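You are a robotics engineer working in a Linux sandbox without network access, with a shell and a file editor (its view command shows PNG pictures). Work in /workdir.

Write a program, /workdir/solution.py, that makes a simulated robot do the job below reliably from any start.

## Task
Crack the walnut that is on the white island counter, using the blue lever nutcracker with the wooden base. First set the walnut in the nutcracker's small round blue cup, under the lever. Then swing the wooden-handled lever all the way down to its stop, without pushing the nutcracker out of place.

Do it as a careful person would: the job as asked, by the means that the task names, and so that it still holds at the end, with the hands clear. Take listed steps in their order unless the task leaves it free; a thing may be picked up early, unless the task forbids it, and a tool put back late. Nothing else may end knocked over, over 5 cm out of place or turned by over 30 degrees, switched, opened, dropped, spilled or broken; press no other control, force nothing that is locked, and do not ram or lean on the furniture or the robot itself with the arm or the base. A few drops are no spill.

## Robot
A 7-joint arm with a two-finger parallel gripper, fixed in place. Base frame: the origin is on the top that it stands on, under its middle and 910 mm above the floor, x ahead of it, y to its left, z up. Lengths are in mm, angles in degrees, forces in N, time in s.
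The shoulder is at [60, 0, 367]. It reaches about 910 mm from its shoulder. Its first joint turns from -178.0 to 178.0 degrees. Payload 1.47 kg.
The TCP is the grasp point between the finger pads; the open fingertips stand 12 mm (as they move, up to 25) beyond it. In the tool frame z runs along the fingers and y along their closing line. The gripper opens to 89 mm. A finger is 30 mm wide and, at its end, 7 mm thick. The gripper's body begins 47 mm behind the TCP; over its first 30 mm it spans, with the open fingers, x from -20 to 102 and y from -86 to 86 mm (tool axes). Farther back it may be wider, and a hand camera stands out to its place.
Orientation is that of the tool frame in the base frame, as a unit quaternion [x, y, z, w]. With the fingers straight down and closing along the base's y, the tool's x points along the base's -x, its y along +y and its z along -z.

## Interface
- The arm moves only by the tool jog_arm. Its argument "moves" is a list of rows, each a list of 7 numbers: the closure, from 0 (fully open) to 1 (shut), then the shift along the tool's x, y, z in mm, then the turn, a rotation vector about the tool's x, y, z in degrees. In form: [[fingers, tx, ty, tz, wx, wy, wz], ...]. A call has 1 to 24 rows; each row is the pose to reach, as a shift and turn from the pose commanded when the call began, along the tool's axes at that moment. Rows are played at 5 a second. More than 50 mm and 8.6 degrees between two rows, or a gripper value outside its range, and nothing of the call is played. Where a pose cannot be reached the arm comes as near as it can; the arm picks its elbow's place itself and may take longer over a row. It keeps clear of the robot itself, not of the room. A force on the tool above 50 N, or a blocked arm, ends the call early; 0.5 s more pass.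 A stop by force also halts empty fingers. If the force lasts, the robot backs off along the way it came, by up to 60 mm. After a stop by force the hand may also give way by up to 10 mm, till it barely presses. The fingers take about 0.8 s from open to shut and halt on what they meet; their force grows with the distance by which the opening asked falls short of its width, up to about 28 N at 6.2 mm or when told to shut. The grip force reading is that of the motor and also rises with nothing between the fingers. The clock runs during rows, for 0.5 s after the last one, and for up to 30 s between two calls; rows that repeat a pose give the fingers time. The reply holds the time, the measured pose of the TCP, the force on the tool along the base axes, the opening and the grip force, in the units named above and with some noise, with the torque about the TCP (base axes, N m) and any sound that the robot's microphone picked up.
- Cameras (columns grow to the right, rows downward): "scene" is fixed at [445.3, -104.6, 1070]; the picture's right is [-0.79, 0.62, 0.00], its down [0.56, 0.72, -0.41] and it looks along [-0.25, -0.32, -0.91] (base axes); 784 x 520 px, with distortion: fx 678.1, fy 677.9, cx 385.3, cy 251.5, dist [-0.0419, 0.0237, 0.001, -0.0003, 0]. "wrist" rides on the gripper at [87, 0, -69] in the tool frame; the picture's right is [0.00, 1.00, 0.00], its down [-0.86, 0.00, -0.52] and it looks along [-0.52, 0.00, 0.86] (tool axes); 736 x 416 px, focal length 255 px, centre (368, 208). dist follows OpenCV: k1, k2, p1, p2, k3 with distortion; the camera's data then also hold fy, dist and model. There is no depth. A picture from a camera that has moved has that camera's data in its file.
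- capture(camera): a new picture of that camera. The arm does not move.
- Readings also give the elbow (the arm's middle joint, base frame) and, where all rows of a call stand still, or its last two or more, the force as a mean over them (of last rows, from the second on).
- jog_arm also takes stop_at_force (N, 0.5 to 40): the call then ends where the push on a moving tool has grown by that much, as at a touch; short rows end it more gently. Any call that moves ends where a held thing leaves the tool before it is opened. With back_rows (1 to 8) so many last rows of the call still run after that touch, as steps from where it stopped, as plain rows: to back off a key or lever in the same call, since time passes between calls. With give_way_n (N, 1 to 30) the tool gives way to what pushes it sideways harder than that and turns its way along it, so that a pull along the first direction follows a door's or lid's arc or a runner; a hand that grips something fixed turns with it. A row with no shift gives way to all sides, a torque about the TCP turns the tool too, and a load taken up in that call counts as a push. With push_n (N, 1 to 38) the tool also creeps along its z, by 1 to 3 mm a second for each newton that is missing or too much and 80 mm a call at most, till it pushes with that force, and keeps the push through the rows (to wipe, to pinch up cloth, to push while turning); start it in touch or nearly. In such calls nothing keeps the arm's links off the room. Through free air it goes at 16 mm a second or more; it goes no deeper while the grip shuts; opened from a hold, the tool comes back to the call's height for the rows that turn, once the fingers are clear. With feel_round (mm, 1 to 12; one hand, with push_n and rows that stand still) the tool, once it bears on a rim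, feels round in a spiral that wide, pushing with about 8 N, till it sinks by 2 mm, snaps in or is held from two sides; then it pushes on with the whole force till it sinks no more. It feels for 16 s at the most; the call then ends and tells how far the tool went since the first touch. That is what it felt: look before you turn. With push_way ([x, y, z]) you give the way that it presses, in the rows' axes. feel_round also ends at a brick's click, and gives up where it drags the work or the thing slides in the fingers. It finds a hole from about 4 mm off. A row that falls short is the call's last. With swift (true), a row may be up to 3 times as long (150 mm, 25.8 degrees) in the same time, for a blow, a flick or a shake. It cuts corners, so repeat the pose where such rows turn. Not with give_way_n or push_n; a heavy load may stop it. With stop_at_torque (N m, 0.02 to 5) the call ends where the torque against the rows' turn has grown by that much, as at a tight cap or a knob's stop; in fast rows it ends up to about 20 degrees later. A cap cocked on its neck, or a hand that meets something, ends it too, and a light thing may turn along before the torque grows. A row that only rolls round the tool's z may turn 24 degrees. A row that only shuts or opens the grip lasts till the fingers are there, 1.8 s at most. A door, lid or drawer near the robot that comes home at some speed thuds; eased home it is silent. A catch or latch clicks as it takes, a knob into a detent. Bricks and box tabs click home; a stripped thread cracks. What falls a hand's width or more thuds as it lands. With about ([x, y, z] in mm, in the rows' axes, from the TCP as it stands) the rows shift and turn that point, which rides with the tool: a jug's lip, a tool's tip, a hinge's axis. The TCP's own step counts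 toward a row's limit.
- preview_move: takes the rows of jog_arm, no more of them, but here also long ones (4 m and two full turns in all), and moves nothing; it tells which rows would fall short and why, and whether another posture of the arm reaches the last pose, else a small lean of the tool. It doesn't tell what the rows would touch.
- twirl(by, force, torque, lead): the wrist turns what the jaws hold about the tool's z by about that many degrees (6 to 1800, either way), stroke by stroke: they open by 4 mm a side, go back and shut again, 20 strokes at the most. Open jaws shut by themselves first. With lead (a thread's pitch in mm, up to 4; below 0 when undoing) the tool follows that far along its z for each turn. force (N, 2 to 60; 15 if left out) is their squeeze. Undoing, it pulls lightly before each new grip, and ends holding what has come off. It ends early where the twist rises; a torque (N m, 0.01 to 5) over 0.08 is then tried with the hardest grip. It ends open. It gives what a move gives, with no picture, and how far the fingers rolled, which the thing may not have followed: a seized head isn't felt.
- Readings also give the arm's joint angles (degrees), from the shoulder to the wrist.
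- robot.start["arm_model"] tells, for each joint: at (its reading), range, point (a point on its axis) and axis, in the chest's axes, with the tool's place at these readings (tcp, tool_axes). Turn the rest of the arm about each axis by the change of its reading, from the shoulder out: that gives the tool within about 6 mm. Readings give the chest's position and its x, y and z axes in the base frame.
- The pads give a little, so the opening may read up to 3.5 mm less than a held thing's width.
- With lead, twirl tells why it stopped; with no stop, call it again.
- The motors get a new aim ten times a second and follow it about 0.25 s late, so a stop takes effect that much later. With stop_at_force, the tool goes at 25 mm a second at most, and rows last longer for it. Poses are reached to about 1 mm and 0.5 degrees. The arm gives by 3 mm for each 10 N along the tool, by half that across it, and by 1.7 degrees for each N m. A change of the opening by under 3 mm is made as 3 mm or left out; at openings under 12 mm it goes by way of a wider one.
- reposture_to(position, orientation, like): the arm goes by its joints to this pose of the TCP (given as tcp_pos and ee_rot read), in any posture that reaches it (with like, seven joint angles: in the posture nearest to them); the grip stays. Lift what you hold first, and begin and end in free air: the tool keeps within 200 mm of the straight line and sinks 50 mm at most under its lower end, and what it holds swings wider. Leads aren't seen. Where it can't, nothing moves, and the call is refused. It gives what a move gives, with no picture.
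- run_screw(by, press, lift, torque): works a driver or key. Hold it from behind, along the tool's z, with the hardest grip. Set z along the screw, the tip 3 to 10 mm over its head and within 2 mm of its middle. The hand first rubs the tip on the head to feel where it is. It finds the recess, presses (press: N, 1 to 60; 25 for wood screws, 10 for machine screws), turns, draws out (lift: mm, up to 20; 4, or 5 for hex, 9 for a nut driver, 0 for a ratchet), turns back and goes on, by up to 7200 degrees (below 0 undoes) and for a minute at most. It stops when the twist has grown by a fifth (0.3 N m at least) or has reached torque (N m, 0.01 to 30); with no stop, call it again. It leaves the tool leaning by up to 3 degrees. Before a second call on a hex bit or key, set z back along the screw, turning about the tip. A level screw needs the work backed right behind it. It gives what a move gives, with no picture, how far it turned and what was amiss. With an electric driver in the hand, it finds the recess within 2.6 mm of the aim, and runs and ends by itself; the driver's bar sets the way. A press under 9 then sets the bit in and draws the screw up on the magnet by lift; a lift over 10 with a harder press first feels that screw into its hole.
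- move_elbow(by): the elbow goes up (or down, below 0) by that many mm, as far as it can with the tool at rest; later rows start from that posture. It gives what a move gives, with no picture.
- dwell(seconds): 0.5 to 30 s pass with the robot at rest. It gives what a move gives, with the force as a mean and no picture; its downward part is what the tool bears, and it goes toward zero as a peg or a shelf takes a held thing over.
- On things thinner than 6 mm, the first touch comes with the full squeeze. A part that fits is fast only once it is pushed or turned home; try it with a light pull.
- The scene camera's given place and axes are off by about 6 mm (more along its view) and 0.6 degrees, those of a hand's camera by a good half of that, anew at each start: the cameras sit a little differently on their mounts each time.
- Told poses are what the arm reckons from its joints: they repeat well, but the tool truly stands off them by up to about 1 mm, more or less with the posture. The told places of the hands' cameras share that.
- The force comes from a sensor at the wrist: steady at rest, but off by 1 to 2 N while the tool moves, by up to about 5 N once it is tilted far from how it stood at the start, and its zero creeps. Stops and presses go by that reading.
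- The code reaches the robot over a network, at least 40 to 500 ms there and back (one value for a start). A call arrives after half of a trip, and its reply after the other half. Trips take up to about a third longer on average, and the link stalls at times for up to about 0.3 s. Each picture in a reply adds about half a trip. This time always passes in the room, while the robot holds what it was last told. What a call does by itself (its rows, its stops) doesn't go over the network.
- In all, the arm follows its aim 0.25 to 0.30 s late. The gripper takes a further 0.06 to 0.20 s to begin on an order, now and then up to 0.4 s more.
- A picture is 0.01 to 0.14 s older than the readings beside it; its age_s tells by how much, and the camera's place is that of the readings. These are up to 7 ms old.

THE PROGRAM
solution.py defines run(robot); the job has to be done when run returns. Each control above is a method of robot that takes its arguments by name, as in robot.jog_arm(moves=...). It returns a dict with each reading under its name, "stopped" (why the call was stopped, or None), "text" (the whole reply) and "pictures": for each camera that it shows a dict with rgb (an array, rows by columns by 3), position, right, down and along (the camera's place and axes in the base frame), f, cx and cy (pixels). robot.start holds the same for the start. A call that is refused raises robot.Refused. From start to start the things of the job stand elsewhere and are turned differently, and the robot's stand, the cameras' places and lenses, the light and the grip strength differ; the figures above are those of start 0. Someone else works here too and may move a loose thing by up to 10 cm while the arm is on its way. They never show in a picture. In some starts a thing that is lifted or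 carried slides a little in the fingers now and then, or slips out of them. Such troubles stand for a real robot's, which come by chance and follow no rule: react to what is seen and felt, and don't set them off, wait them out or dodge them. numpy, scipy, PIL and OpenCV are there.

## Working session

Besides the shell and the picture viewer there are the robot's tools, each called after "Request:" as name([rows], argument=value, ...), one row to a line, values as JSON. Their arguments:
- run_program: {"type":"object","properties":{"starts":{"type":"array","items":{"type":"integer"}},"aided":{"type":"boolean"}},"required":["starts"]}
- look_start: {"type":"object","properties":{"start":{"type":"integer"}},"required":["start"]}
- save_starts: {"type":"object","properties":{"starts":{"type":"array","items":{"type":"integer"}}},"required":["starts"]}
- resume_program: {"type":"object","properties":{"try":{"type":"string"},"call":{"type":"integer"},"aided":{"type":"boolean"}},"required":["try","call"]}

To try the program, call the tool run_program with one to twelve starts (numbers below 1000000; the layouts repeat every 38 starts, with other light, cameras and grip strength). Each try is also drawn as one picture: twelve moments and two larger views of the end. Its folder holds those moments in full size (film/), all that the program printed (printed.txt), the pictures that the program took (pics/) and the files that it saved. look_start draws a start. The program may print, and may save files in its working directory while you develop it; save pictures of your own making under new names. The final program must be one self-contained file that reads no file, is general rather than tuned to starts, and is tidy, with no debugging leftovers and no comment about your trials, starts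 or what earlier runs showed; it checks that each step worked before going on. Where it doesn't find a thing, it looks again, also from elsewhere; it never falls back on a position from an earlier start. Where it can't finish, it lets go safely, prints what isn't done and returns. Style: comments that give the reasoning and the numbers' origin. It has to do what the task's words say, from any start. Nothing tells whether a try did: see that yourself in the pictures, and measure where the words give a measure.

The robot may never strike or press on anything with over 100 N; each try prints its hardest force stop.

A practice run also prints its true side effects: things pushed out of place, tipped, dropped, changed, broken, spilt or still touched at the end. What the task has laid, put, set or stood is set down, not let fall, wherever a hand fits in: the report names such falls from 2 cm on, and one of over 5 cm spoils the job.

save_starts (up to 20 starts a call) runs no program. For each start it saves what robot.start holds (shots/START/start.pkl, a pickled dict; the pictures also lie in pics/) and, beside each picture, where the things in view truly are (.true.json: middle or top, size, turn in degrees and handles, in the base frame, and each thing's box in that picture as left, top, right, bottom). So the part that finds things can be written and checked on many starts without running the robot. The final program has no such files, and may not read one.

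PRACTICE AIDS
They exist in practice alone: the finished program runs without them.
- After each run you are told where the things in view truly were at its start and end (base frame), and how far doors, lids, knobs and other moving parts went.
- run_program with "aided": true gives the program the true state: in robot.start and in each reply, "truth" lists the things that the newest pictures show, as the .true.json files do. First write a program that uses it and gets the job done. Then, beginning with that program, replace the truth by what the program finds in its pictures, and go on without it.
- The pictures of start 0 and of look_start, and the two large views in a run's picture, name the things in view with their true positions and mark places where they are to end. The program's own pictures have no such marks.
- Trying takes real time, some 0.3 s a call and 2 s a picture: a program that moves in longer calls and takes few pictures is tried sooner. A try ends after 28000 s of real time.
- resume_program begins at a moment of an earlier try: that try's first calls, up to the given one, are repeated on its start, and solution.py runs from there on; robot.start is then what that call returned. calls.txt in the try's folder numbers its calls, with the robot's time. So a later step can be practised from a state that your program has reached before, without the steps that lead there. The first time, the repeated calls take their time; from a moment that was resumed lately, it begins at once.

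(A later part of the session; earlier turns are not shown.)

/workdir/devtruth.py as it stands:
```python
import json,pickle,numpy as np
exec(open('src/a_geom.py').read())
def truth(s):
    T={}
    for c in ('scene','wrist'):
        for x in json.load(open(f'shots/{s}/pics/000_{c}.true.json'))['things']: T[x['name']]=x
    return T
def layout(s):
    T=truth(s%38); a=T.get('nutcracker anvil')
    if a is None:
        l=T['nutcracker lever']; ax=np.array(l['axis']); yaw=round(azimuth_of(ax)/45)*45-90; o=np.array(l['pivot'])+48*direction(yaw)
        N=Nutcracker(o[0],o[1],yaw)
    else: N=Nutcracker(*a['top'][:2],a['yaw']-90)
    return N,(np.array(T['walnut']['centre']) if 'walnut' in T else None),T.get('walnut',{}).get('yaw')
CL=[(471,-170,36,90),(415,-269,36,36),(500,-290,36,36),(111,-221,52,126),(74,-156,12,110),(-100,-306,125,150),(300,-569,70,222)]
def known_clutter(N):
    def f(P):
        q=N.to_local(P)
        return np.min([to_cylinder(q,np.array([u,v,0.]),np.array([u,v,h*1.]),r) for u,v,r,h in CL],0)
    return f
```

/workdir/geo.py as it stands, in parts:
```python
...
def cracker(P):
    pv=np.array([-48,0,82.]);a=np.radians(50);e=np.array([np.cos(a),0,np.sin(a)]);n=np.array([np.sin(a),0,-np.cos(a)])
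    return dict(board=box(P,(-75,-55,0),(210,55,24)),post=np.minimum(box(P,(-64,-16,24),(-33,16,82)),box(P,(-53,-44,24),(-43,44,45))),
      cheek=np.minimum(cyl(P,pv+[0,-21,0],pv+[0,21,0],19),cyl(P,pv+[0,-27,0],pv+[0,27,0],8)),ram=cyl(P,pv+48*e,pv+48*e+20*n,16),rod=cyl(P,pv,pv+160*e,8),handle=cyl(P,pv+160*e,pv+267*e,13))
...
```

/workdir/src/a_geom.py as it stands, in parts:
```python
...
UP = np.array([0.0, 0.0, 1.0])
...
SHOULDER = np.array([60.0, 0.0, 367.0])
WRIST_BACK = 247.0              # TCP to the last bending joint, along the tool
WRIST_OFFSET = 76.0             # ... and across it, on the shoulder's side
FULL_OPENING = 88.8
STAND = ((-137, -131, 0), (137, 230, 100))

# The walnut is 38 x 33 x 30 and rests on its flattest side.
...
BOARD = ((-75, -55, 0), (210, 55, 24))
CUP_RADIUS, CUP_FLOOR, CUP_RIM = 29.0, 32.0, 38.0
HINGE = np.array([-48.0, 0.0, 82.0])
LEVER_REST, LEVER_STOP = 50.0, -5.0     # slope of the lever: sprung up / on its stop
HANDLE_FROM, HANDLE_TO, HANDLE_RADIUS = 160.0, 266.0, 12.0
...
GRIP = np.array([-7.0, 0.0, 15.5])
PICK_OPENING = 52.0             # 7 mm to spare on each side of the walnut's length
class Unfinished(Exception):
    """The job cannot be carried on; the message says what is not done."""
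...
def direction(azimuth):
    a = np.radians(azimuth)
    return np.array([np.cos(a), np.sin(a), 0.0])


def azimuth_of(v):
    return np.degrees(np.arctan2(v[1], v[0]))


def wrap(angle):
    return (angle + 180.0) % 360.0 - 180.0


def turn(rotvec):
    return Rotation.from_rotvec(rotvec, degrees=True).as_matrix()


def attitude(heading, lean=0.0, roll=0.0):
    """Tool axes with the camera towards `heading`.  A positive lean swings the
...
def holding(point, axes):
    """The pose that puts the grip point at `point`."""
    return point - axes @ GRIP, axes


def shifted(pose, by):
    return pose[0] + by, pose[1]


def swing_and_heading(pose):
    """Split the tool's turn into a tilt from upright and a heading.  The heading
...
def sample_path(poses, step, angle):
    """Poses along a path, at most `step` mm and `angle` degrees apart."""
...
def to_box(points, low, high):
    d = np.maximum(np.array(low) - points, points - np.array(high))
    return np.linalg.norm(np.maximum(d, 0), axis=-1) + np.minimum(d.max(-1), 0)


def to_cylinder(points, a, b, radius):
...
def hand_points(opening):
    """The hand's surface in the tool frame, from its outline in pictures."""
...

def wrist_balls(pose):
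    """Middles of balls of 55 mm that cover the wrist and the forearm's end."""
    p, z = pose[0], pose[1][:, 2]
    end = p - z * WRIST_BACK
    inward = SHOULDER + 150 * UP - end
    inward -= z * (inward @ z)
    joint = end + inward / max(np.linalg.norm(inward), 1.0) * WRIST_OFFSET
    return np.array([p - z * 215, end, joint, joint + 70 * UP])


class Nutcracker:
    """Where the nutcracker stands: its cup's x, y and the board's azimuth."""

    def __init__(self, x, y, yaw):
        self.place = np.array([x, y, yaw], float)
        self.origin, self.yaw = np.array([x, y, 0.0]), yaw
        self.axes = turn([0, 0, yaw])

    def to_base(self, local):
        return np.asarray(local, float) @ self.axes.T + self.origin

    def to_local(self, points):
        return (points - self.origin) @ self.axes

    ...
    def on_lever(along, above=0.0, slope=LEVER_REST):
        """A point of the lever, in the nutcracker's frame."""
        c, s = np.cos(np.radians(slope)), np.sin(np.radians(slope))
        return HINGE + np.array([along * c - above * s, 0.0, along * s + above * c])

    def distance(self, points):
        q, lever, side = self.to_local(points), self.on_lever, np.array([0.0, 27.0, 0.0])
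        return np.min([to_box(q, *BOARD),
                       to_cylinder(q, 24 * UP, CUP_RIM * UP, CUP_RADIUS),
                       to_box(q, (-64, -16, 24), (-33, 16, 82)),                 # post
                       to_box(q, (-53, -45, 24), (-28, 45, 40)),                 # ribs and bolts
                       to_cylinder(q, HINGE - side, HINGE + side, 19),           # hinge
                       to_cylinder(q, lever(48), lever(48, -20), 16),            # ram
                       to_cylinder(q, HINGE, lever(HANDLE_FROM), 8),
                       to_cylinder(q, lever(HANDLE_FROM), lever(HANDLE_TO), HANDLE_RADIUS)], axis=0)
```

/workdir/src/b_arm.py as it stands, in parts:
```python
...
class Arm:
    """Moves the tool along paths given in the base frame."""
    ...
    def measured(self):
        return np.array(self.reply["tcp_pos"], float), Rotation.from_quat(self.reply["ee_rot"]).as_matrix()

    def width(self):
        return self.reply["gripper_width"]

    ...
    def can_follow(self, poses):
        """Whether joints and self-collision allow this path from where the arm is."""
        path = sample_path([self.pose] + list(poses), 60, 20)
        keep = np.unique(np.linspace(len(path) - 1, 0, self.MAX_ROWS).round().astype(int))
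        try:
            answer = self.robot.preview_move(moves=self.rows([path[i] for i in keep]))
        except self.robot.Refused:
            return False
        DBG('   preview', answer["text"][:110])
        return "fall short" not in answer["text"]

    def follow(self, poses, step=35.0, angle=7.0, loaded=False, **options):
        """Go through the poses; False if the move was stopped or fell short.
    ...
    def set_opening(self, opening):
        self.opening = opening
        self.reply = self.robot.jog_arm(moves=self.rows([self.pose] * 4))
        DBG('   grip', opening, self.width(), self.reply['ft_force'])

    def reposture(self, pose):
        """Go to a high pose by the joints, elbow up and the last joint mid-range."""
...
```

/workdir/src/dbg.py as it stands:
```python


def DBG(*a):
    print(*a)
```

View /workdir/pics/m.png

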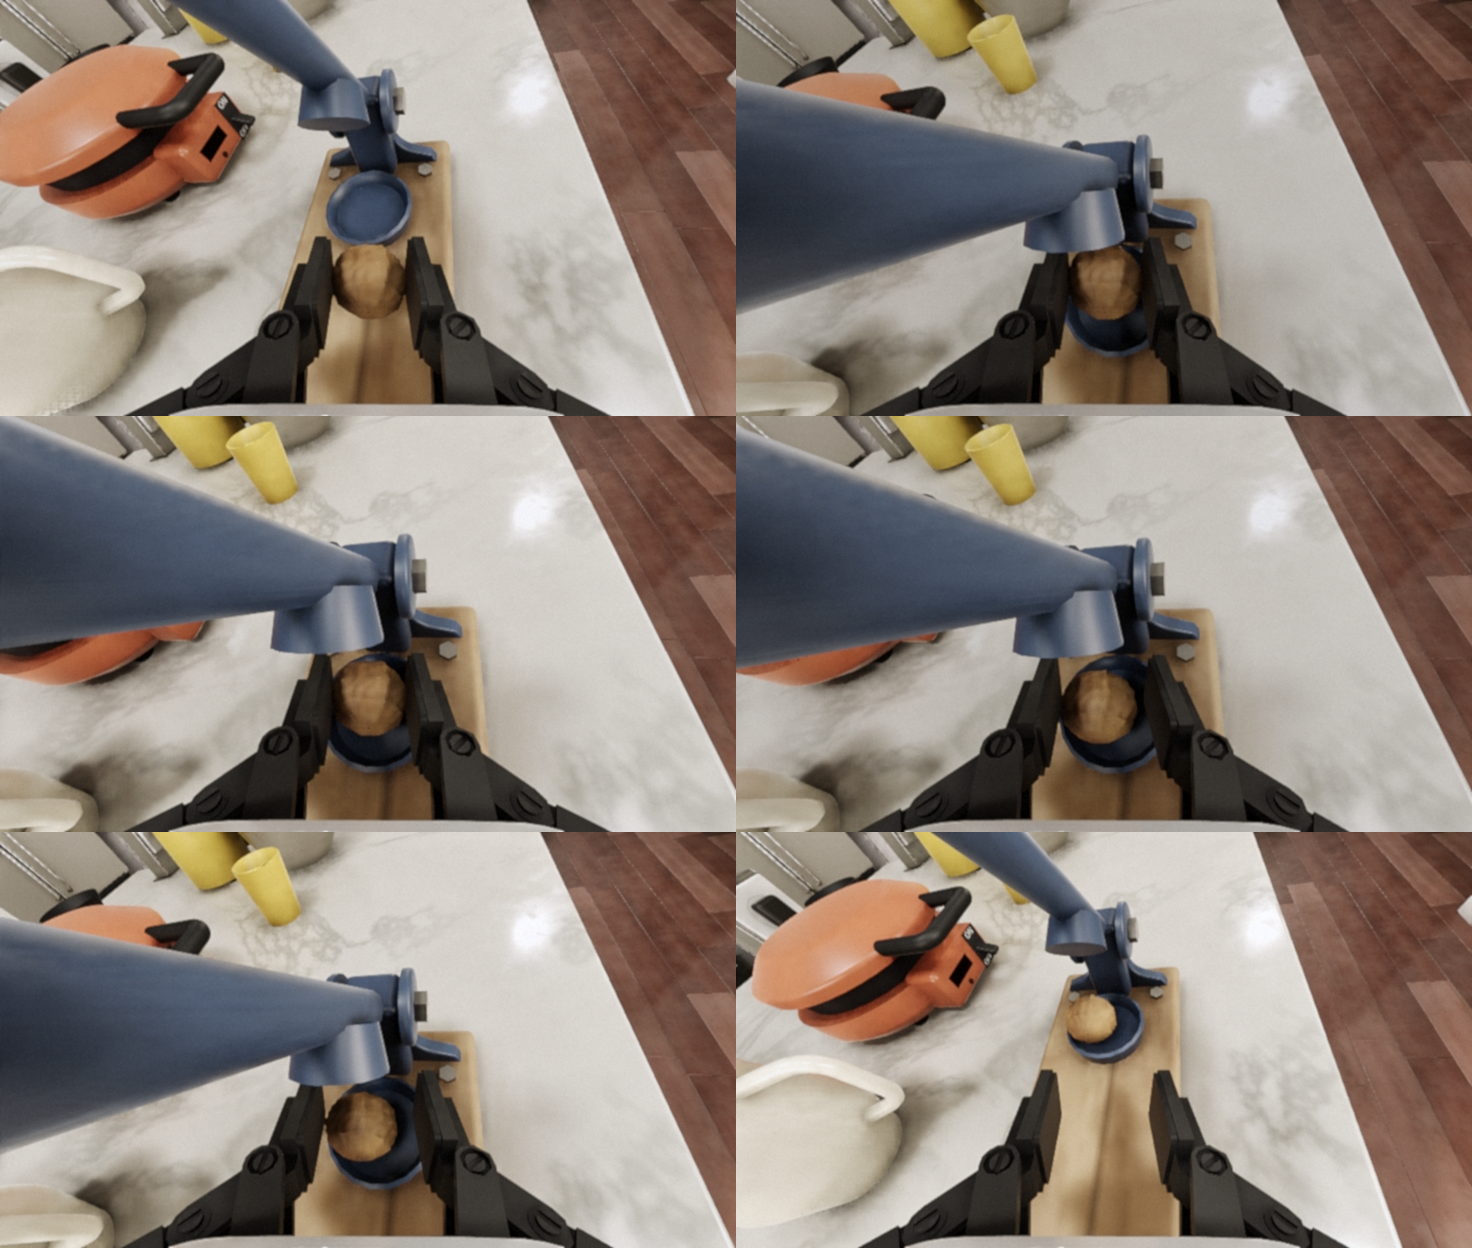

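```bash
cd /workdir; cat > t2.py <<'E'
exec(open('devtruth.py').read())
N=Nutcracker(0,0,0); L=N.on_lever; side=np.array([0,27.,0])
def parts(q):
    return dict(board=to_box(q,*BOARD),cup=to_cylinder(q,24*UP,38*UP,29),post=to_box(q,(-64,-16,24),(-33,16,82)),rib=to_box(q,(-53,-45,24),(-28,45,40)),
     hinge=to_cylinder(q,HINGE-side,HINGE+side,19),ram=to_cylinder(q,L(48),L(48,-20),16),rod=to_cylinder(q,HINGE,L(160),8),handle=to_cylinder(q,L(160),L(266),12))
for lean in (60,65,70,75):
  for roll in (0,5,10,15):
    line=''
    for az in (10,15,20,25,30,35,40,45,50,60):
        axes=attitude(az+180,lean,roll); H=hand_points(44)
        P=np.vstack([H@axes.T+holding(direction(az)*b+UP*z,axes)[0] for b,z in ((0,48),(0,60),(15,60),(30,60),(60,60))])
        d={k:v.min() for k,v in parts(P).items()}
        k=min([k for k in d if k not in('board','cup')],key=d.get)
        line+=' |%3d%-3s b%2d'%(d[k],k[:3],d['board'])
    print(lean,'%2d'%roll,line)
E
python3 t2.py
```

```text
60  0  | -9han b13 | -9han b13 | -7rod b13 | -6rod b13 | -5rod b13 | -3rod b13 | -2rod b13 | -2hin b13 | -3hin b13 | -3hin b13
60  5  | -7rod b10 | -5rod b10 | -3rod b10 |  0rod b10 |  1hin b10 |  0hin b10 |  0hin b10 | -1hin b10 | -2hin b10 | -3hin b10
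60 10  |  0rod b 8 |  1rod b 8 |  4rod b 8 |  4hin b 8 |  2hin b 8 |  1hin b 8 |  0hin b 8 |  0pos b 8 | -1pos b 8 | -2pos b 8
60 15  |  5rod b 6 |  8rod b 6 |  8hin b 6 |  6hin b 6 |  4hin b 6 |  3hin b 6 |  1pos b 6 |  0pos b 6 | -1pos b 6 | -3pos b 6
65  0  | -8han b13 | -7han b13 | -7rod b13 | -7rod b13 | -4rod b13 | -2rod b13 | -1hin b13 | -2hin b13 | -2hin b13 | -3hin b13
65  5  | -6rod b11 | -4rod b11 | -1rod b11 |  0rod b11 |  1hin b11 |  0hin b11 |  0hin b11 | -1hin b11 | -2hin b11 | -3hin b11
65 10  |  1rod b 8 |  3rod b 8 |  6rod b 8 |  4hin b 8 |  3hin b 8 |  1hin b 8 |  0hin b 8 |  0hin b 8 | -1hin b 8 | -2hin b 8
65 15  |  9rod b 6 | 10hin b 6 |  8hin b 6 |  6hin b 6 |  4hin b 6 |  3hin b 6 |  1hin b 6 |  0pos b 6 | -1pos b 6 | -2pos b 6
70  0  | -6rod b10 | -6han b10 | -7rod b10 | -3rod b10 |  0rod b10 |  0hin b10 |  0hin b11 | -1hin b13 | -2hin b13 | -3hin b13
70  5  | -5rod b 9 | -1rod b 9 |  1rod b 9 |  4hin b 9 |  2hin b10 |  0hin b11 |  0hin b11 | -1hin b11 | -2hin b11 | -3hin b11
70 10  |  3rod b 8 |  6rod b 8 |  7hin b 8 |  5hin b 8 |  3hin b 9 |  1hin b 9 |  0hin b 9 |  0hin b 9 | -1hin b 9 | -2hin b 9
70 15  | 12rod b 6 | 11hin b 6 |  8hin b 6 |  6hin b 6 |  4hin b 6 |  3hin b 6 |  1hin b 6 |  0hin b 6 |  0pos b 6 | -2pos b 6
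75  0  |  1rod b 0 |  2rod b 0 |  3rod b 0 |  4hin b 0 |  3hin b 0 |  1hin b 0 |  0hin b 2 |  0hin b10 | -1hin b14 | -2hin b14
75  5  |  1rod b 0 |  3rod b 0 |  7rod b 0 |  5hin b 0 |  3hin b 0 |  1hin b 1 |  0hin b 2 |  0hin b 7 | -1hin b11 | -3hin b11
75 10  |  7rod b-1 | 10hin b-1 |  7hin b-1 |  5hin b-1 |  3hin b 0 |  2hin b 2 |  0hin b 3 |  0hin b 6 | -1hin b 9 | -2hin b 9
75 15  | 13ram b-1 | 11hin b-1 |  9hin b-1 |  6hin b-1 |  5hin b 0 |  3hin b 1 |  1hin b 4 |  0hin b 6 |  0hin b 7 | -1hin b 7
```

```bash
cd /workdir; python3 - <<'E'
s=open('src/a_geom.py').read()
s=s.replace('''STAND = ((-137, -131, 0), (137, 230, 100))
''','''STAND_PLATE = ((-136, -131, 68), (136, 230, 101))   # overhangs a round foot
STAND_FOOT_RADIUS = 116.0
''')
old=s[s.index("    def distance(self, points):"):]
new='''    def distance(self, points):
        """From the nutcracker with its lever up.  Heights over board and cup count
        fourfold: they are known far better than where the nutcracker stands."""
        q, lever, side = self.to_local(points), self.on_lever, np.array([0.0, 27.0, 0.0])
        tall = np.array([1.0, 1.0, 4.0])
        return np.min([to_box(q * tall, BOARD[0] * tall, BOARD[1] * tall),
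                       to_cylinder(q * tall, 0 * UP, CUP_RIM * tall * UP, CUP_RADIUS),
                       to_box(q, (-64, -16, 24), (-33, 16, 82)),                 # post
                       to_box(q, (-53, -45, 24), (-28, 45, 40)),                 # ribs and bolts
                       to_cylinder(q, HINGE - side, HINGE + side, 19),           # hinge
                       to_cylinder(q, lever(48), lever(48, -20), 16),            # ram
                       to_cylinder(q, HINGE, lever(HANDLE_FROM), 8),
                       to_cylinder(q, lever(HANDLE_FROM), lever(HANDLE_TO), HANDLE_RADIUS)], axis=0)


def to_robot(points):
    """Distance from the robot's stand, base flange and column."""
    axis = SHOULDER * [1, 1, 0]
    return np.min([to_box(points, *STAND_PLATE),
                   to_cylinder(points, 0 * UP, 70 * UP, STAND_FOOT_RADIUS),
                   to_cylinder(points, axis + 100 * UP, axis + 115 * UP, 64),
                   to_cylinder(points, axis + 100 * UP, SHOULDER + 60 * UP, 52)], axis=0)
'''
s=s.replace(old,new)
old=s[s.index("def wrist_balls(pose):"):s.index("class Nutcracker:")]
new='''def wrist_balls(pose):
    """Middles of balls of 55 mm that cover the wrist and the forearm, elbow up."""
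    p, z = pose[0], pose[1][:, 2]
    end = p - z * WRIST_BACK
    inward = SHOULDER + 250 * UP - end
    inward -= z * (inward @ z)
    joint = end + inward / max(np.linalg.norm(inward), 1.0) * WRIST_OFFSET
    span = np.linalg.norm(SHOULDER - joint)
    bend = np.arccos(np.clip((FOREARM ** 2 + span ** 2 - UPPER_ARM ** 2) / (2 * FOREARM * span), -1, 1))
    toward = (SHOULDER - joint) / span
    outward = direction(azimuth_of(-toward))
    above = UP * -(toward @ outward) + outward * toward[2]
    forearm = toward * np.cos(bend) + above * np.sin(bend)
    return np.array([p - z * 215, end, joint, joint + 70 * forearm, joint + 140 * forearm])


'''
s=s.replace(old,new)
s=s.replace('''WRIST_BACK = 247.0 ''','''UPPER_ARM, FOREARM = 298.0, 351.0
WRIST_BACK = 247.0 ''')
open('src/a_geom.py','w').write(s)
E
cat > src/d_plan.py <<'E'


# ---------------------------------------------------------------------------
# Planning
# ---------------------------------------------------------------------------

AMPLE = 20.0        # a gap that covers the errors of the cameras and of the shapes above
LEAN = 55.0         # of a grasp; near the placing lean, so the walnut arrives lying flat


class Room:
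    """Everything that the hand has to keep clear of."""

    def __init__(self, cracker, clutter):
        self.cracker, self.clutter = cracker, clutter

    def distance(self, points):
        return np.min([to_robot(points), self.cracker.distance(points), self.clutter(points)], axis=0)

    def clearance(self, poses, hand):
        """The least gap that hand and wrist leave at any of the poses.  The counter's
        height is known exactly, so 4 mm above it are as good as 20 beside a thing."""
        points = np.vstack([hand @ axes.T + p for p, axes in poses])
        balls = np.vstack([wrist_balls(pose) for pose in poses])
        return min(self.distance(points).min(), 5 * points[:, 2].min(),
                   self.distance(balls).min() - 55, balls[:, 2].min() - 55)


def upright(azimuth, radius, height, lean=0.0):
    """A pose with the camera facing away from the robot: the last joint is mid-range."""
    return SHOULDER * [1, 1, 0] + radius * direction(azimuth) + height * UP, attitude(azimuth, lean)


def backed_off(pose, by):
    return shifted(pose, -by * pose[1][:, 2])


def grasps(room, nut):
    """Poses that can take the walnut, best first: room round the fingers counts most,
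    then a lean near LEAN, then a heading that is already that of the placing."""
    hand, ranked = hand_points(PICK_OPENING)[::2], []
    for lean in (LEAN, 60, 65, 45, 30, 10):
        for heading in np.arange(0, 360, 5.0 if lean >= LEAN else 15.0):
            pose = holding(nut, attitude(heading, lean))
            gap = room.clearance([pose], hand)
            if gap > 0:
                gap = min(gap, room.clearance([backed_off(pose, d) for d in (25, 55, 100)], hand))
                turning = abs(wrap(heading - room.cracker.yaw - 180))
                ranked.append((min(gap, AMPLE) - abs(lean - LEAN) / 5 - turning / 60, gap, pose))
    ranked.sort(key=lambda entry: -entry[0])
    DBG('grasps', [(round(s, 1), round(g, 1), round(swing_and_heading(p)[1]), round(np.linalg.norm(swing_and_heading(p)[0]))) for s, g, p in ranked[:6]])
    return [pose for _, gap, pose in ranked if gap > 0]


def routes(room, start, goal, hand, keep_low):
    """Clear ways from start to goal, shortest first: straight, or by one or two upright
    poses.  With keep_low, height counts as length: a walnut that slips must not fall far."""
    middle = azimuth_of(start[0] + goal[0] - 2 * SHOULDER)
    stops = [start, goal] + [upright(middle + a, r, z) for a in (-40, -20, 0, 20, 40)
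                             for r in (220, 280, 340) for z in (55, 110, 200, 370)]
    ends = [room.clearance([pose], hand) for pose in (start, goal)]

    @functools.cache
    def is_clear(i, j):
        needed = min([AMPLE - 5] + [ends[k] - 2 for k in (i, j) if k < 2])
        return room.clearance(sample_path([stops[i], stops[j]], 20, 8), hand) >= needed

    @functools.cache
    def length(i, j):
        swing, heading = zip(swing_and_heading(stops[i]), swing_and_heading(stops[j]))
        return (np.linalg.norm(stops[i][0] - stops[j][0]) + np.linalg.norm(swing[0] - swing[1])
                + abs(heading[0] - heading[1]) + (5 * stops[j][0][2] if keep_low else 0))

    hubs = range(2, len(stops))
    ways = [(0, 1)] + [(0, i, 1) for i in hubs] + [(0, i, j, 1) for i in hubs for j in hubs if i != j]
    for way in sorted(ways, key=lambda w: sum(map(length, w, w[1:]))):
        if is_clear(*way[:2]) and is_clear(*way[-2:]) and all(map(is_clear, way, way[1:])):
            DBG('  route', [stops[i][0].round().tolist() for i in way])
            yield [stops[i] for i in way[1:]]
E
cat > src/e_job_aided.py <<'E'


CL = [(471,-170,36,90),(415,-269,36,36),(500,-290,36,36),(111,-221,52,126),(74,-156,12,110),(-100,-306,125,150),(300,-569,70,222)]
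def known_clutter(N):
    def f(P):
        q=N.to_local(P)
        return np.min([to_cylinder(q,np.array([u,v,0.]),np.array([u,v,h*1.]),r) for u,v,r,h in CL],0)
    return f


class Job:
    def __init__(self, robot):
        self.robot, self.arm = robot, Arm(robot)
        self.T = {}; self.log = []
        self.note(robot.start, 'start')

    def note(self, r, tag):
        for t in r['truth']: self.T[t['name']] = t
        seen = {t['name'] for t in r['truth']}
        w = self.T.get('walnut', {}); a = self.T.get('nutcracker anvil', {})
        print('##', tag, r['clock'], 'W', w.get('centre'), w.get('yaw'), w.get('tilt'), 'walnut' in seen, 'A', a.get('top'), a.get('yaw'), 'lever', self.T.get('nutcracker lever', {}).get('now'))
        self.log.append(dict(tag=tag, truth=r['truth'], T=dict(self.T), tcp=r['tcp_pos'], rot=r['ee_rot'], width=r['gripper_width']))
        import json; json.dump(self.log, open('log.json', 'w'))

    def look(self, tag, camera='wrist'):
        self.note(self.robot.capture(camera=camera), tag)

    def nut(self):
        return np.array(self.T['walnut']['centre'])

    def nutcracker(self):
        if 'nutcracker anvil' in self.T:
            a = self.T['nutcracker anvil']; return Nutcracker(*a['top'][:2], a['yaw'] - 90)
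        l = self.T['nutcracker lever']; yaw = azimuth_of(l['axis']) - 90; o = np.array(l['pivot']) + 48 * direction(yaw)
        return Nutcracker(o[0], o[1], yaw)

    def travel(self, goal, carrying=False):
        hand = hand_points(self.arm.width())[::2]
        for way in itertools.islice(routes(self.room, self.arm.pose, goal, hand, carrying), 12):
            if self.arm.can_follow(way):
                return self.arm.follow(way)
        return False

    def survey(self):
        arm = self.arm
        al = azimuth_of(self.nutcracker().origin - SHOULDER) if any('nutcracker' in k for k in self.T) else azimuth_of(arm.pose[0] - SHOULDER)
        arm.reposture(upright(al - 35, 370, 370, 15)); self.look('survey0'); self.look('scene', 'scene')
        arm.follow([upright(al + 35, 370, 370, 15)]); self.look('survey1')
        arm.follow([upright(al, 300, 370, 0)]); self.look('survey2')
        N = self.nutcracker()
        self.room = Room(N, known_clutter(N))

    def pick(self):
        arm = self.arm
        arm.set_opening(PICK_OPENING)
        for _ in range(4):
            nut = self.nut()
            for grasp in grasps(self.room, nut)[:15]:
                if arm.can_follow([backed_off(grasp, 100), grasp]) and self.travel(backed_off(grasp, 100)):
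                    break
            else:
                raise Unfinished('no grasp')
            self.look('look100')
            if np.linalg.norm(self.nut() - nut) > 8: print('MOVED'); continue
            arm.follow([backed_off(grasp, 40)], step=20); self.look('look40')
            if np.linalg.norm(self.nut() - nut) > 8: print('MOVED late'); arm.follow([backed_off(grasp, 100)]); continue
            arm.follow([grasp], step=10, stop_at_force=5)
            arm.set_opening(15); self.look('grip')
            arm.follow([shifted(backed_off(grasp, 45), 5 * UP)], step=15); self.look('lifted')
            return 25 < arm.width() < 42

    def place(self):
        arm, N = self.arm, self.room.cracker
        hand = hand_points(44)[::2]
        def at(side, back, z): return holding(N.origin + back * direction(N.yaw + side * 14) + z * UP, attitude(N.yaw + 180 + side * 14, 68, side * 15))
        side = max((1, -1), key=lambda s: min(self.room.clearance([at(s, 130, 62)], hand), 20) + s * .01)
        if not self.travel(at(side, 130, 62), True): self.look('lost'); return False
        self.look('gate130')
        if not arm.follow([at(side, 60, 62)], step=20): self.look('lost'); return False
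        self.look('gate60')
        if not arm.follow([at(side, 0, 62)], step=10, stop_at_force=5): self.look('lost'); return False
        arm.follow([at(side, 0, 44)], step=2, stop_at_force=4); self.look('down')
        print('touch', (arm.pose[0] + arm.pose[1] @ GRIP)[2])
        arm.follow([shifted(arm.pose, 1.5 * UP)])
        arm.set_opening(arm.width() + 9)
        self.look('open')
        arm.follow([shifted(arm.pose, 8 * UP)], step=4)
        arm.follow([at(side, 70, 64)], step=15); self.look('placed')
        arm.follow([at(side, 130, 64)])
        return True

    def crack(self):
        arm, N = self.arm, self.room.cracker
        def on_handle(slope, above=0.0):
            axes = N.axes @ turn([0, -0.6 * max(slope, 0), 0]) @ attitude(90)
            return N.to_base(N.on_lever(235, HANDLE_RADIUS + above, slope)) - 25 * axes[:, 2], axes
        arm.set_opening(0)
        if not self.travel(on_handle(LEVER_REST, 40)): raise Unfinished('no way to lever')
        self.look('over')
        for stroke in range(3):
            arm.follow([on_handle(s) for s in np.arange(LEVER_REST + 2, 11, -4)], loaded=True, step=20)
            slope = 12
            while arm.reply['ft_force'][2] < 34 and slope > LEVER_STOP - 1.5:
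                slope -= min(3, (39 - arm.reply['ft_force'][2]) / 11, slope - LEVER_STOP + 1.5)
                if not arm.follow([on_handle(slope)] * 2, loaded=True): break
            reached = np.degrees(np.arcsin((arm.measured()[0][2] - 25 - HANDLE_RADIUS - HINGE[2]) / 235))
            print('stroke', stroke, slope, reached, arm.reply['ft_force']); self.note(arm.reply, 'pressed')
            arm.follow([on_handle(s) for s in np.arange(slope + 3, LEVER_REST + 3, 4)] + [on_handle(LEVER_REST, 40)], loaded=True, step=20)
            self.note(arm.reply, 'up')
            if reached < LEVER_STOP + 1: break
        self.travel((N.to_base([110, 70, 190]), attitude(N.yaw + 210, 35)))
        self.look('after')


def run(robot):
    job = Job(robot)
    try:
        job.survey()
        for attempt in range(3):
            if job.pick() and job.place():
                break
            job.arm.follow([shifted(job.arm.pose, 20 * UP)])
            job.arm.set_opening(PICK_OPENING)
            job.travel(upright(azimuth_of(job.arm.pose[0] - SHOULDER), 300, 370)); job.look('again')
        job.crack()
    except Unfinished as e:
        print('not done', e)
E
sed -i '1i import functools\nimport itertools\n' src/a_geom.py
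cat src/a_geom.py src/dbg.py src/b_arm.py src/d_plan.py src/e_job_aided.py > solution.py; python3 -c "import solution"; python3 --version
cat > t3.py <<'E'
exec(open('devtruth.py').read()); exec(open('src/dbg.py').read()); exec(open('src/d_plan.py').read())
import time
for s in range(38):
    N,w,yaw=layout(s)
    if w is None: print(s,'none'); continue
    room=Room(N,known_clutter(N)); t=time.time(); print(s,w,end=' '); g=grasps(room,w); print('   ',time.time()-t)
E
python3 t3.py | sed 's/np.float64//g'
```

```text
Python 3.13.15
0 [ 141. -199.   15.] grasps [((18.8), (21.7), 25, 55), ((18.8), (23.0), 30, 55), ((18.7), (23.0), 35, 55), ((18.6), (23.0), 40, 55), ((18.5), (23.0), 45, 55), ((18.4), (23.0), 50, 55)]
    1.6745195388793945
1 [ 212. -308.   15.] grasps [((19.7), (22.3), -25, 55), ((19.6), (23.0), -20, 55), ((19.5), (23.0), -15, 55), ((19.4), (23.0), -10, 55), ((19.3), (23.0), -5, 55), ((19.2), (23.0), 0, 55)]
    1.854637622833252
2 [ 120. -211.   15.] grasps [((19.0), (21.4), 15, 55), ((18.9), (23.0), 20, 55), ((18.8), (23.0), 25, 55), ((18.8), (23.0), 30, 55), ((18.7), (23.0), 35, 55), ((18.6), (23.0), 40, 55)]
    1.6972618103027344
3 [  93. -196.   15.] grasps [((18.8), (23.0), 30, 55), ((18.7), (23.0), 35, 55), ((18.6), (23.0), 40, 55), ((18.5), (23.0), 45, 55), ((18.4), (23.0), 50, 55), ((18.3), (23.0), 55, 55)]
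    2.574615240097046
4 [  77. -159.   15.] grasps [((17.6), (23.0), 55, 55), ((17.5), (23.0), 60, 55), ((17.4), (23.0), 65, 55), ((17.3), (20.5), 70, 55), ((17.3), (23.0), -250, 55), ((17.2), (23.0), -255, 55)]
    0.9527239799499512
5 [ 248. -212.   15.] grasps [((19.2), (21.2), -90, 55), ((19.2), (23.0), -95, 55), ((19.1), (23.0), 10, 55), ((19.1), (23.0), -100, 55), ((19.0), (23.0), 15, 55), ((19.0), (23.0), -105, 55)]
    1.45473051071167
6 [ 155. -276.   15.] grasps [((19.7), (22.5), -25, 55), ((19.6), (23.0), -20, 55), ((19.5), (23.0), -15, 55), ((19.4), (23.0), -10, 55), ((19.3), (23.0), -5, 55), ((19.2), (23.0), 0, 55)]
    1.7375223636627197
7 [ 163. -277.   15.] grasps [((19.7), (23.0), -25, 55), ((19.6), (23.0), -20, 55), ((19.5), (23.0), -15, 55), ((19.4), (23.0), -10, 55), ((19.3), (23.0), -5, 55), ((19.2), (23.0), 0, 55)]
    1.548551082611084
8 [ 143. -298.   15.] grasps [((19.8), (22.3), -35, 55), ((19.8), (23.0), -30, 55), ((19.7), (23.0), -25, 55), ((19.6), (23.0), -20, 55), ((19.5), (23.0), -15, 55), ((19.4), (23.0), -10, 55)]
    1.6331279277801514
9 [ 240. -293.   15.] grasps [((19.8), (23.0), -30, 55), ((19.7), (23.0), -25, 55), ((19.6), (23.0), -20, 55), ((19.5), (23.0), -15, 55), ((19.4), (23.0), -10, 55), ((19.3), (23.0), -85, 55)]
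    1.5690968036651611
10 [175.  -4.  15.] grasps [((0.6), (5.3), 115, 65), ((0.6), (3.5), 130, 55), ((0.6), (3.6), 135, 55), ((0.2), (3.0), 125, 55), ((-0.1), (3.5), 115, 60), ((-0.1), (3.6), 120, 60)]
    0.6284091472625732
11 [228. -69.  15.] grasps [((17.8), (23.0), -180, 55), ((17.7), (22.8), 95, 55), ((17.7), (23.0), -185, 55), ((17.6), (23.0), 100, 55), ((17.2), (19.3), -175, 55), ((17.2), (23.0), 145, 55)]
    1.0428903102874756
12 [168. -10.  15.] grasps [((7.9), (11.9), 135, 60), ((7.7), (12.7), 130, 65), ((7.7), (12.7), 135, 65), ((7.4), (11.3), 130, 60), ((7.1), (11.9), 125, 65), ((6.5), (9.5), 135, 55)]
    0.7049906253814697
13 [ 337. -171.   15.] grasps [((19.1), (23.0), 10, 55), ((19.0), (23.0), 15, 55), ((19.0), (23.0), -105, 55), ((18.9), (23.0), 20, 55), ((18.9), (23.0), -110, 55), ((18.8), (23.0), 25, 55)]
    1.3662629127502441
14 [  86. -158.   15.] grasps [((17.6), (23.0), 55, 55), ((17.5), (23.0), 60, 55), ((17.4), (23.0), 65, 55), ((17.3), (20.7), -250, 55), ((17.2), (23.0), -255, 55), ((17.2), (23.0), -260, 55)]
    1.0246763229370117
15 [ 236. -377.   15.] grasps [((20.0), (23.0), -45, 55), ((19.9), (23.0), -50, 55), ((19.9), (23.0), -40, 55), ((19.8), (23.0), -55, 55), ((19.8), (23.0), -35, 55), ((19.8), (23.0), -30, 55)]
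    1.996563196182251
16 [160. -21.  15.] grasps [((13.0), (17.9), 140, 65), ((11.3), (16.3), 135, 65), ((10.7), (14.7), 140, 60), ((8.2), (11.2), 140, 55), ((7.1), (11.1), 135, 60), ((7.0), (11.9), 130, 65)]
    0.9523038864135742
17 [ 258. -125.   15.] grasps [((18.6), (23.0), -130, 55), ((18.5), (23.0), -135, 55), ((18.4), (23.0), -140, 55), ((18.3), (22.8), 55, 55), ((18.3), (23.0), -145, 55), ((18.2), (23.0), 60, 55)]
    1.3043227195739746
18 [ 187. -110.   15.] grasps [((18.1), (23.0), -160, 55), ((18.0), (23.0), -165, 55), ((17.9), (23.0), -170, 55), ((17.8), (23.0), -175, 55), ((17.8), (23.0), -180, 55), ((17.7), (23.0), -185, 55)]
    0.9983172416687012
19 [ 313. -183.   15.] grasps [((19.1), (23.0), 10, 55), ((19.0), (23.0), 15, 55), ((18.9), (23.0), 20, 55), ((18.9), (23.0), -110, 55), ((18.8), (23.0), 25, 55), ((18.8), (23.0), -115, 55)]
    1.6123597621917725
20 [165. -42.  15.] grasps [((9.4), (14.4), 130, 65), ((6.5), (11.3), 125, 65), ((5.3), (10.3), 135, 65), ((5.1), (9.0), 130, 60), ((4.5), (8.5), 135, 60), ((3.7), (6.7), 135, 55)]
    0.7677938938140869
21 [  46. -193.   15.] grasps [((18.0), (22.4), 30, 55), ((17.9), (23.0), 35, 55), ((17.8), (23.0), 40, 55), ((17.8), (23.0), 45, 55), ((17.7), (23.0), 50, 55), ((17.6), (23.0), 55, 55)]
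    1.078789234161377
22 [  27. -187.   15.] grasps [((17.9), (23.0), 35, 55), ((17.9), (23.0), -215, 55), ((17.8), (23.0), 40, 55), ((17.8), (23.0), -220, 55), ((17.8), (23.0), 45, 55), ((17.8), (23.0), -225, 55)]
    1.1954066753387451
23 [ 284. -114.   15.] grasps [((18.5), (23.0), 45, 55), ((18.4), (23.0), 50, 55), ((18.3), (23.0), 55, 55), ((18.2), (23.0), 60, 55), ((18.2), (23.0), 65, 55), ((18.1), (23.0), 70, 55)]
    1.3073062896728516
24 [  86. -190.   15.] grasps [((18.7), (23.0), 35, 55), ((18.6), (23.0), 40, 55), ((18.5), (23.0), 45, 55), ((18.4), (23.0), 50, 55), ((18.3), (23.0), 55, 55), ((18.2), (23.0), 60, 55)]
    1.1535229682922363
25 [159. -59.  15.] grasps [((15.9), (19.9), 140, 60), ((15.1), (21.1), 140, 65), ((12.9), (15.8), 140, 55), ((12.6), (17.6), 135, 65), ((10.9), (13.7), 145, 55), ((10.3), (14.3), 135, 60)]
    0.7957842350006104
26 [ 233. -112.   15.] grasps [((18.3), (23.0), -145, 55), ((18.2), (23.0), -150, 55), ((18.2), (23.0), -155, 55), ((18.1), (23.0), -160, 55), ((18.0), (23.0), -165, 55), ((17.9), (22.5), 80, 55)]
    1.4153187274932861
27 [ 203. -367.   15.] grasps [((20.0), (23.0), -45, 55), ((19.9), (23.0), -50, 55), ((19.9), (23.0), -40, 55), ((19.8), (22.5), -55, 55), ((19.8), (23.0), -35, 55), ((19.8), (23.0), -30, 55)]
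    1.6151914596557617
28 [ 104. -243.   15.] grasps [((19.3), (23.0), -5, 55), ((19.2), (23.0), 0, 55), ((19.2), (23.0), 5, 55), ((19.1), (23.0), 10, 55), ((19.0), (23.0), 15, 55), ((18.9), (23.0), 20, 55)]
    1.6099720001220703
29 [ 201. -247.   15.] grasps [((19.4), (22.2), -10, 55), ((19.3), (23.0), -5, 55), ((19.2), (23.0), 0, 55), ((19.2), (23.0), 5, 55), ((19.1), (23.0), 10, 55), ((19.0), (23.0), 15, 55)]
    1.520331859588623
30 [ 304. -117.   15.] grasps [((18.6), (23.0), 40, 55), ((18.5), (23.0), 45, 55), ((18.4), (23.0), 50, 55), ((18.3), (23.0), 55, 55), ((18.2), (23.0), 60, 55), ((18.2), (23.0), -150, 55)]
    1.3827176094055176
31 [ 286. -148.   15.] grasps [((19.0), (21.7), -105, 55), ((18.9), (23.0), -110, 55), ((18.8), (23.0), -115, 55), ((18.8), (23.0), 30, 55), ((18.8), (23.0), -120, 55), ((18.7), (23.0), 35, 55)]
    1.4887690544128418
32 [  93. -170.   15.] grasps [((18.5), (21.1), 45, 55), ((18.4), (23.0), 50, 55), ((18.3), (23.0), 55, 55), ((18.2), (23.0), 60, 55), ((18.2), (23.0), 65, 55), ((18.1), (23.0), 70, 55)]
    1.114522933959961
33 [165. -24.  15.] grasps [((15.2), (19.1), 140, 60), ((15.1), (21.5), 140, 65), ((15.0), (20.2), 135, 65), ((12.5), (15.4), 140, 55), ((11.4), (15.4), 135, 60), ((9.4), (14.3), 145, 65)]
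    0.7616195678710938
34 [  61. -191.   15.] grasps [((18.8), (20.4), 30, 55), ((18.7), (23.0), 35, 55), ((18.6), (23.0), 40, 55), ((18.5), (23.0), 45, 55), ((18.4), (23.0), 50, 55), ((18.3), (23.0), 55, 55)]
    1.245941162109375
35 [ 180. -193.   15.] grasps [((18.8), (22.4), 30, 55), ((18.7), (23.0), 35, 55), ((18.6), (23.0), 40, 55), ((18.5), (23.0), 45, 55), ((18.4), (23.0), 50, 55), ((18.4), (23.0), -140, 55)]
    1.4768316745758057
36 [ 229. -378.   15.] grasps [((20.0), (23.0), -45, 55), ((19.9), (23.0), -50, 55), ((19.9), (23.0), -40, 55), ((19.8), (23.0), -55, 55), ((19.8), (23.0), -35, 55), ((19.8), (23.0), -30, 55)]
    1.4700651168823242
37 [ 180. -323.   15.] grasps [((19.9), (23.0), -40, 55), ((19.8), (23.0), -35, 55), ((19.8), (23.0), -30, 55), ((19.7), (23.0), -25, 55), ((19.6), (23.0), -20, 55), ((19.5), (23.0), -15, 55)]
    1.6049566268920898
```

Request:
run_program(starts=[0,1,2,4,10,16], aided=true)

```text
start 0: the program crashed; ended at 3 s after 2 calls; force stops 0; side effects: nutcracker lever was not taken as far as it goes; picture: runs/010_start0/film.png
truly, at the start (base frame, mm): walnut middle [141.0, -199.0, 15.0], turned -3.0 degrees; nutcracker anvil top [446.0, -403.0, 32.0], turned -135.0 degrees; nutcracker lever middle [406.0, -364.0, 204.0], turned to -0.0 degrees (shut 0.0, open 55.0)
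truly, at the end (base frame, mm): walnut middle [141.0, -199.0, 15.0], turned -3.0 degrees; nutcracker anvil top [446.0, -403.0, 32.0], turned -135.0 degrees; nutcracker lever middle [406.0, -364.0, 204.0], turned to -0.0 degrees (shut 0.0, open 55.0)
truly, parts that move: nutcracker lever turns from 0 (shut) to 55 (open) degrees: -0 at the start, -0 to -0 on the way, -0 at the end
## start 0.0 W [141.0, -199.0, 15.0] -3.0 0 True A [446.0, -403.0, 32.0] -135.0 lever -0.0
   repost [ 116.9 -365.6  370.2] [-56.9, -34.9, -20.7, 143.4, -15.9, 55.8, 12.9]
Traceback (most recent call last):
  File "solution.py", line 496, in run
    job.survey()
    ~~~~~~~~~~^^
  File "solution.py", line 425, in survey
    arm.reposture(upright(al - 35, 370, 370, 15)); self.look('survey0'); self.look('scene', 'scene')
                                                   ~~~~~~~~~^^^^^^^^^^^
  File "solution.py", line 404, in look
    self.note(self.robot.capture(camera=camera), tag)
    ~~~~~~~~~^^^^^^^^^^^^^^^^^^^^^^^^^^^^^^^^^^^^^^^^
  File "solution.py", line 399, in note
    print('##', tag, r['clock'], 'W', w.get('centre'), w.get('yaw'), w.get('tilt'), 'walnut' in seen, 'A', a.get('top'), a.get('yaw'), 'lever', self.T.get('nutcracker lever', {}).get('now'))
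                     ~^^^^^^^^^
KeyError: 'clock'

start 1: the program crashed; ended at 4 s after 2 calls; force stops 0; side effects: nutcracker lever was not taken as far as it goes; picture: runs/010_start1/film.png
truly, at the start (base frame, mm): walnut middle [212.0, -308.0, 15.0], turned 178.0 degrees; nutcracker anvil top [446.0, -403.0, 32.0], turned -135.0 degrees; nutcracker lever middle [406.0, -364.0, 204.0], turned to -0.0 degrees (shut 0.0, open 55.0)
truly, at the end (base frame, mm): walnut middle [212.0, -308.0, 15.0], turned 178.0 degrees; nutcracker anvil top [446.0, -403.0, 32.0], turned -135.0 degrees; nutcracker lever middle [406.0, -364.0, 204.0], turned to -0.0 degrees (shut 0.0, open 55.0)
truly, parts that move: nutcracker lever turns from 0 (shut) to 55 (open) degrees: -0 at the start, -0 to -0 on the way, -0 at the end
## start 0.0 W [212.0, -308.0, 15.0] 178.0 0 True A [446.0, -403.0, 32.0] -135.0 lever -0.0
   repost [ 116.4 -365.5  369.9] [-56.2, -35.3, -21.3, 143.7, -16.6, 55.6, 13.4]
Traceback (most recent call last):
  File "solution.py", line 496, in run
    job.survey()
    ~~~~~~~~~~^^
  File "solution.py", line 425, in survey
    arm.reposture(upright(al - 35, 370, 370, 15)); self.look('survey0'); self.look('scene', 'scene')
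                                                   ~~~~~~~~~^^^^^^^^^^^
  File "solution.py", line 404, in look
    self.note(self.robot.capture(camera=camera), tag)
    ~~~~~~~~~^^^^^^^^^^^^^^^^^^^^^^^^^^^^^^^^^^^^^^^^
  File "solution.py", line 399, in note
    print('##', tag, r['clock'], 'W', w.get('centre'), w.get('yaw'), w.get('tilt'), 'walnut' in seen, 'A', a.get('top'), a.get('yaw'), 'lever', self.T.get('nutcracker lever', {}).get('now'))
                     ~^^^^^^^^^
KeyError: 'clock'

start 2: the program crashed; ended at 4 s after 2 calls; force stops 0; side effects: nutcracker lever was not taken as far as it goes; picture: runs/010_start2/film.png
truly, at the start (base frame, mm): walnut middle [120.0, -211.0, 15.0], turned -93.0 degrees; nutcracker anvil top [446.0, -403.0, 32.0], turned -135.0 degrees; nutcracker lever middle [406.0, -364.0, 204.0], turned to -0.0 degrees (shut 0.0, open 55.0); canister lid middle [636.0, 212.0, 202.0], turned -45.0 degrees; batter jug middle [518.0, -188.0, 63.0], turned -105.0 degrees; orange half middle [343.0, 81.0, 18.0], turned -45.0 degrees; small tumbler middle [233.0, 50.0, 45.0], turned -45.0 degrees
truly, at the end (base frame, mm): walnut middle [120.0, -211.0, 15.0], turned -93.0 degrees; nutcracker anvil top [446.0, -403.0, 32.0], turned -135.0 degrees; nutcracker lever middle [406.0, -364.0, 204.0], turned to -0.0 degrees (shut 0.0, open 55.0)
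truly, parts that move: nutcracker lever turns from 0 (shut) to 55 (open) degrees: -0 at the start, -0 to -0 on the way, -0 at the end
## start 0.0 W [120.0, -211.0, 15.0] -93.0 0 True A [446.0, -403.0, 32.0] -135.0 lever -0.0
   repost [ 115.9 -365.8  369.2] [-56.4, -35.3, -21.3, 143.8, -16.5, 55.4, 13.4]
Traceback (most recent call last):
  File "solution.py", line 496, in run
    job.survey()
    ~~~~~~~~~~^^
  File "solution.py", line 425, in survey
    arm.reposture(upright(al - 35, 370, 370, 15)); self.look('survey0'); self.look('scene', 'scene')
                                                   ~~~~~~~~~^^^^^^^^^^^
  File "solution.py", line 404, in look
    self.note(self.robot.capture(camera=camera), tag)
    ~~~~~~~~~^^^^^^^^^^^^^^^^^^^^^^^^^^^^^^^^^^^^^^^^
  File "solution.py", line 399, in note
    print('##', tag, r['clock'], 'W', w.get('centre'), w.get('yaw'), w.get('tilt'), 'walnut' in seen, 'A', a.get('top'), a.get('yaw'), 'lever', self.T.get('nutcracker lever', {}).get('now'))
                     ~^^^^^^^^^
KeyError: 'clock'

start 4: the program crashed; ended at 1 s after 2 calls; force stops 0; side effects: nutcracker lever was not taken as far as it goes; picture: runs/010_start4/film.png
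truly, at the start (base frame, mm): walnut middle [77.0, -159.0, 15.0], turned -134.0 degrees; nutcracker anvil top [30.0, -600.0, 32.0], turned 180.0 degrees; nutcracker lever middle [30.0, -544.0, 204.0], turned to -0.0 degrees (shut 0.0, open 55.0); batter jug middle [233.0, -500.0, 63.0], turned -150.0 degrees; nutcracker middle [30.0, -533.0, 51.0], turned 180.0 degrees
truly, at the end (base frame, mm): walnut middle [77.0, -159.0, 15.0], turned -134.0 degrees; nutcracker anvil top [30.0, -600.0, 32.0], turned 180.0 degrees; nutcracker lever middle [30.0, -544.0, 204.0], turned to -0.0 degrees (shut 0.0, open 55.0); batter jug middle [233.0, -500.0, 63.0], turned -150.0 degrees; nutcracker middle [30.0, -533.0, 51.0], turned 180.0 degrees
truly, parts that move: nutcracker lever turns from 0 (shut) to 55 (open) degrees: -0 at the start, -0 to -0 on the way, -0 at the end
## start 0.0 W [77.0, -159.0, 15.0] -134.0 0 True A [30.0, -600.0, 32.0] 180.0 lever -0.0
Traceback (most recent call last):
  File "solution.py", line 496, in run
    job.survey()
    ~~~~~~~~~~^^
  File "solution.py", line 425, in survey
    arm.reposture(upright(al - 35, 370, 370, 15)); self.look('survey0'); self.look('scene', 'scene')
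                                                   ~~~~~~~~~^^^^^^^^^^^
  File "solution.py", line 404, in look
    self.note(self.robot.capture(camera=camera), tag)
    ~~~~~~~~~^^^^^^^^^^^^^^^^^^^^^^^^^^^^^^^^^^^^^^^^
  File "solution.py", line 399, in note
    print('##', tag, r['clock'], 'W', w.get('centre'), w.get('yaw'), w.get('tilt'), 'walnut' in seen, 'A', a.get('top'), a.get('yaw'), 'lever', self.T.get('nutcracker lever', {}).get('now'))
                     ~^^^^^^^^^
KeyError: 'clock'

start 10: the program crashed; ended at 4 s after 2 calls; force stops 0; side effects: nutcracker lever was not taken as far as it goes; picture: runs/010_start10/film.png
truly, at the start (base frame, mm): walnut middle [175.0, -4.0, 15.0], turned -100.0 degrees; nutcracker anvil top [446.0, -403.0, 32.0], turned -135.0 degrees; nutcracker lever middle [406.0, -364.0, 204.0], turned to -0.0 degrees (shut 0.0, open 55.0); batter jug middle [518.0, -188.0, 63.0], turned -105.0 degrees; nutcracker middle [398.0, -355.0, 51.0], turned -135.0 degrees
truly, at the end (base frame, mm): walnut middle [175.0, -4.0, 15.0], turned -100.0 degrees; nutcracker anvil top [446.0, -403.0, 32.0], turned -135.0 degrees; nutcracker lever middle [406.0, -364.0, 204.0], turned to -0.0 degrees (shut 0.0, open 55.0)
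truly, parts that move: nutcracker lever turns from 0 (shut) to 55 (open) degrees: -0 at the start, -0 to -0 on the way, -0 at the end
## start 0.0 W [175.0, -4.0, 15.0] -100.0 0 True A [446.0, -403.0, 32.0] -135.0 lever -0.0
   repost [ 116.4 -365.4  370.4] [-56.1, -35.5, -21.5, 143.8, -16.5, 55.4, 13.4]
Traceback (most recent call last):
  File "solution.py", line 496, in run
    job.survey()
    ~~~~~~~~~~^^
  File "solution.py", line 425, in survey
    arm.reposture(upright(al - 35, 370, 370, 15)); self.look('survey0'); self.look('scene', 'scene')
                                                   ~~~~~~~~~^^^^^^^^^^^
  File "solution.py", line 404, in look
    self.note(self.robot.capture(camera=camera), tag)
    ~~~~~~~~~^^^^^^^^^^^^^^^^^^^^^^^^^^^^^^^^^^^^^^^^
  File "solution.py", line 399, in note
    print('##', tag, r['clock'], 'W', w.get('centre'), w.get('yaw'), w.get('tilt'), 'walnut' in seen, 'A', a.get('top'), a.get('yaw'), 'lever', self.T.get('nutcracker lever', {}).get('now'))
                     ~^^^^^^^^^
KeyError: 'clock'

start 16: the program crashed; ended at 3 s after 2 calls; force stops 0; side effects: nutcracker lever was not taken as far as it goes; picture: runs/010_start16/film.png
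truly, at the start (base frame, mm): walnut middle [160.0, -21.0, 15.0], turned -79.0 degrees; nutcracker anvil top [446.0, -403.0, 32.0], turned -135.0 degrees; nutcracker lever middle [406.0, -364.0, 204.0], turned to -0.0 degrees (shut 0.0, open 55.0)
truly, at the end (base frame, mm): walnut middle [160.0, -21.0, 15.0], turned -79.0 degrees; nutcracker anvil top [446.0, -403.0, 32.0], turned -135.0 degrees; nutcracker lever middle [406.0, -364.0, 204.0], turned to -0.0 degrees (shut 0.0, open 55.0)
truly, parts that move: nutcracker lever turns from 0 (shut) to 55 (open) degrees: -0 at the start, -0 to -0 on the way, -0 at the end
## start 0.0 W [160.0, -21.0, 15.0] -79.0 0 True A [446.0, -403.0, 32.0] -135.0 lever -0.0
   repost [ 116.1 -366.3  369.5] [-47.3, -37.5, -28.5, 143.3, -23.0, 57.3, 18.8]
Traceback (most recent call last):
  File "solution.py", line 496, in run
    job.survey()
    ~~~~~~~~~~^^
  File "solution.py", line 425, in survey
    arm.reposture(upright(al - 35, 370, 370, 15)); self.look('survey0'); self.look('scene', 'scene')
                                                   ~~~~~~~~~^^^^^^^^^^^
  File "solution.py", line 404, in look
    self.note(self.robot.capture(camera=camera), tag)
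    ~~~~~~~~~^^^^^^^^^^^^^^^^^^^^^^^^^^^^^^^^^^^^^^^^
  File "solution.py", line 399, in note
    print('##', tag, r['clock'], 'W', w.get('centre'), w.get('yaw'), w.get('tilt'), 'walnut' in seen, 'A', a.get('top'), a.get('yaw'), 'lever', self.T.get('nutcracker lever', {}).get('now'))
                     ~^^^^^^^^^
KeyError: 'clock'
```

```bash
cd /workdir; sed -i "s/r\['clock'\]/r.get('clock','')/" src/e_job_aided.py
python3 - <<'E'
s=open('/workdir/src/b_arm.py').read()
s=s.replace('''        except self.robot.Refused:
            return False
        self.pose = self.measured()''','''        except self.robot.Refused as e:
            DBG('   refused', e)
            return False
        self.pose = self.measured()''')
open('/workdir/src/b_arm.py','w').write(s)
E
cat > mk.sh <<'E'
#!/bin/bash
cd /workdir
if [ "$1" = aided ]; then cat src/a_geom.py src/dbg.py src/b_arm.py src/d_plan.py src/e_job_aided.py > solution.py
else cat src/a_geom.py src/dbg.py src/b_arm.py src/c_vision.py src/d_plan.py src/e_job.py > solution.py; fi
python3 -c "import solution"
E
chmod +x mk.sh; ./mk.sh aided; cat runs/010_start4/calls.txt
```

```text
1 0.5 s capture
```

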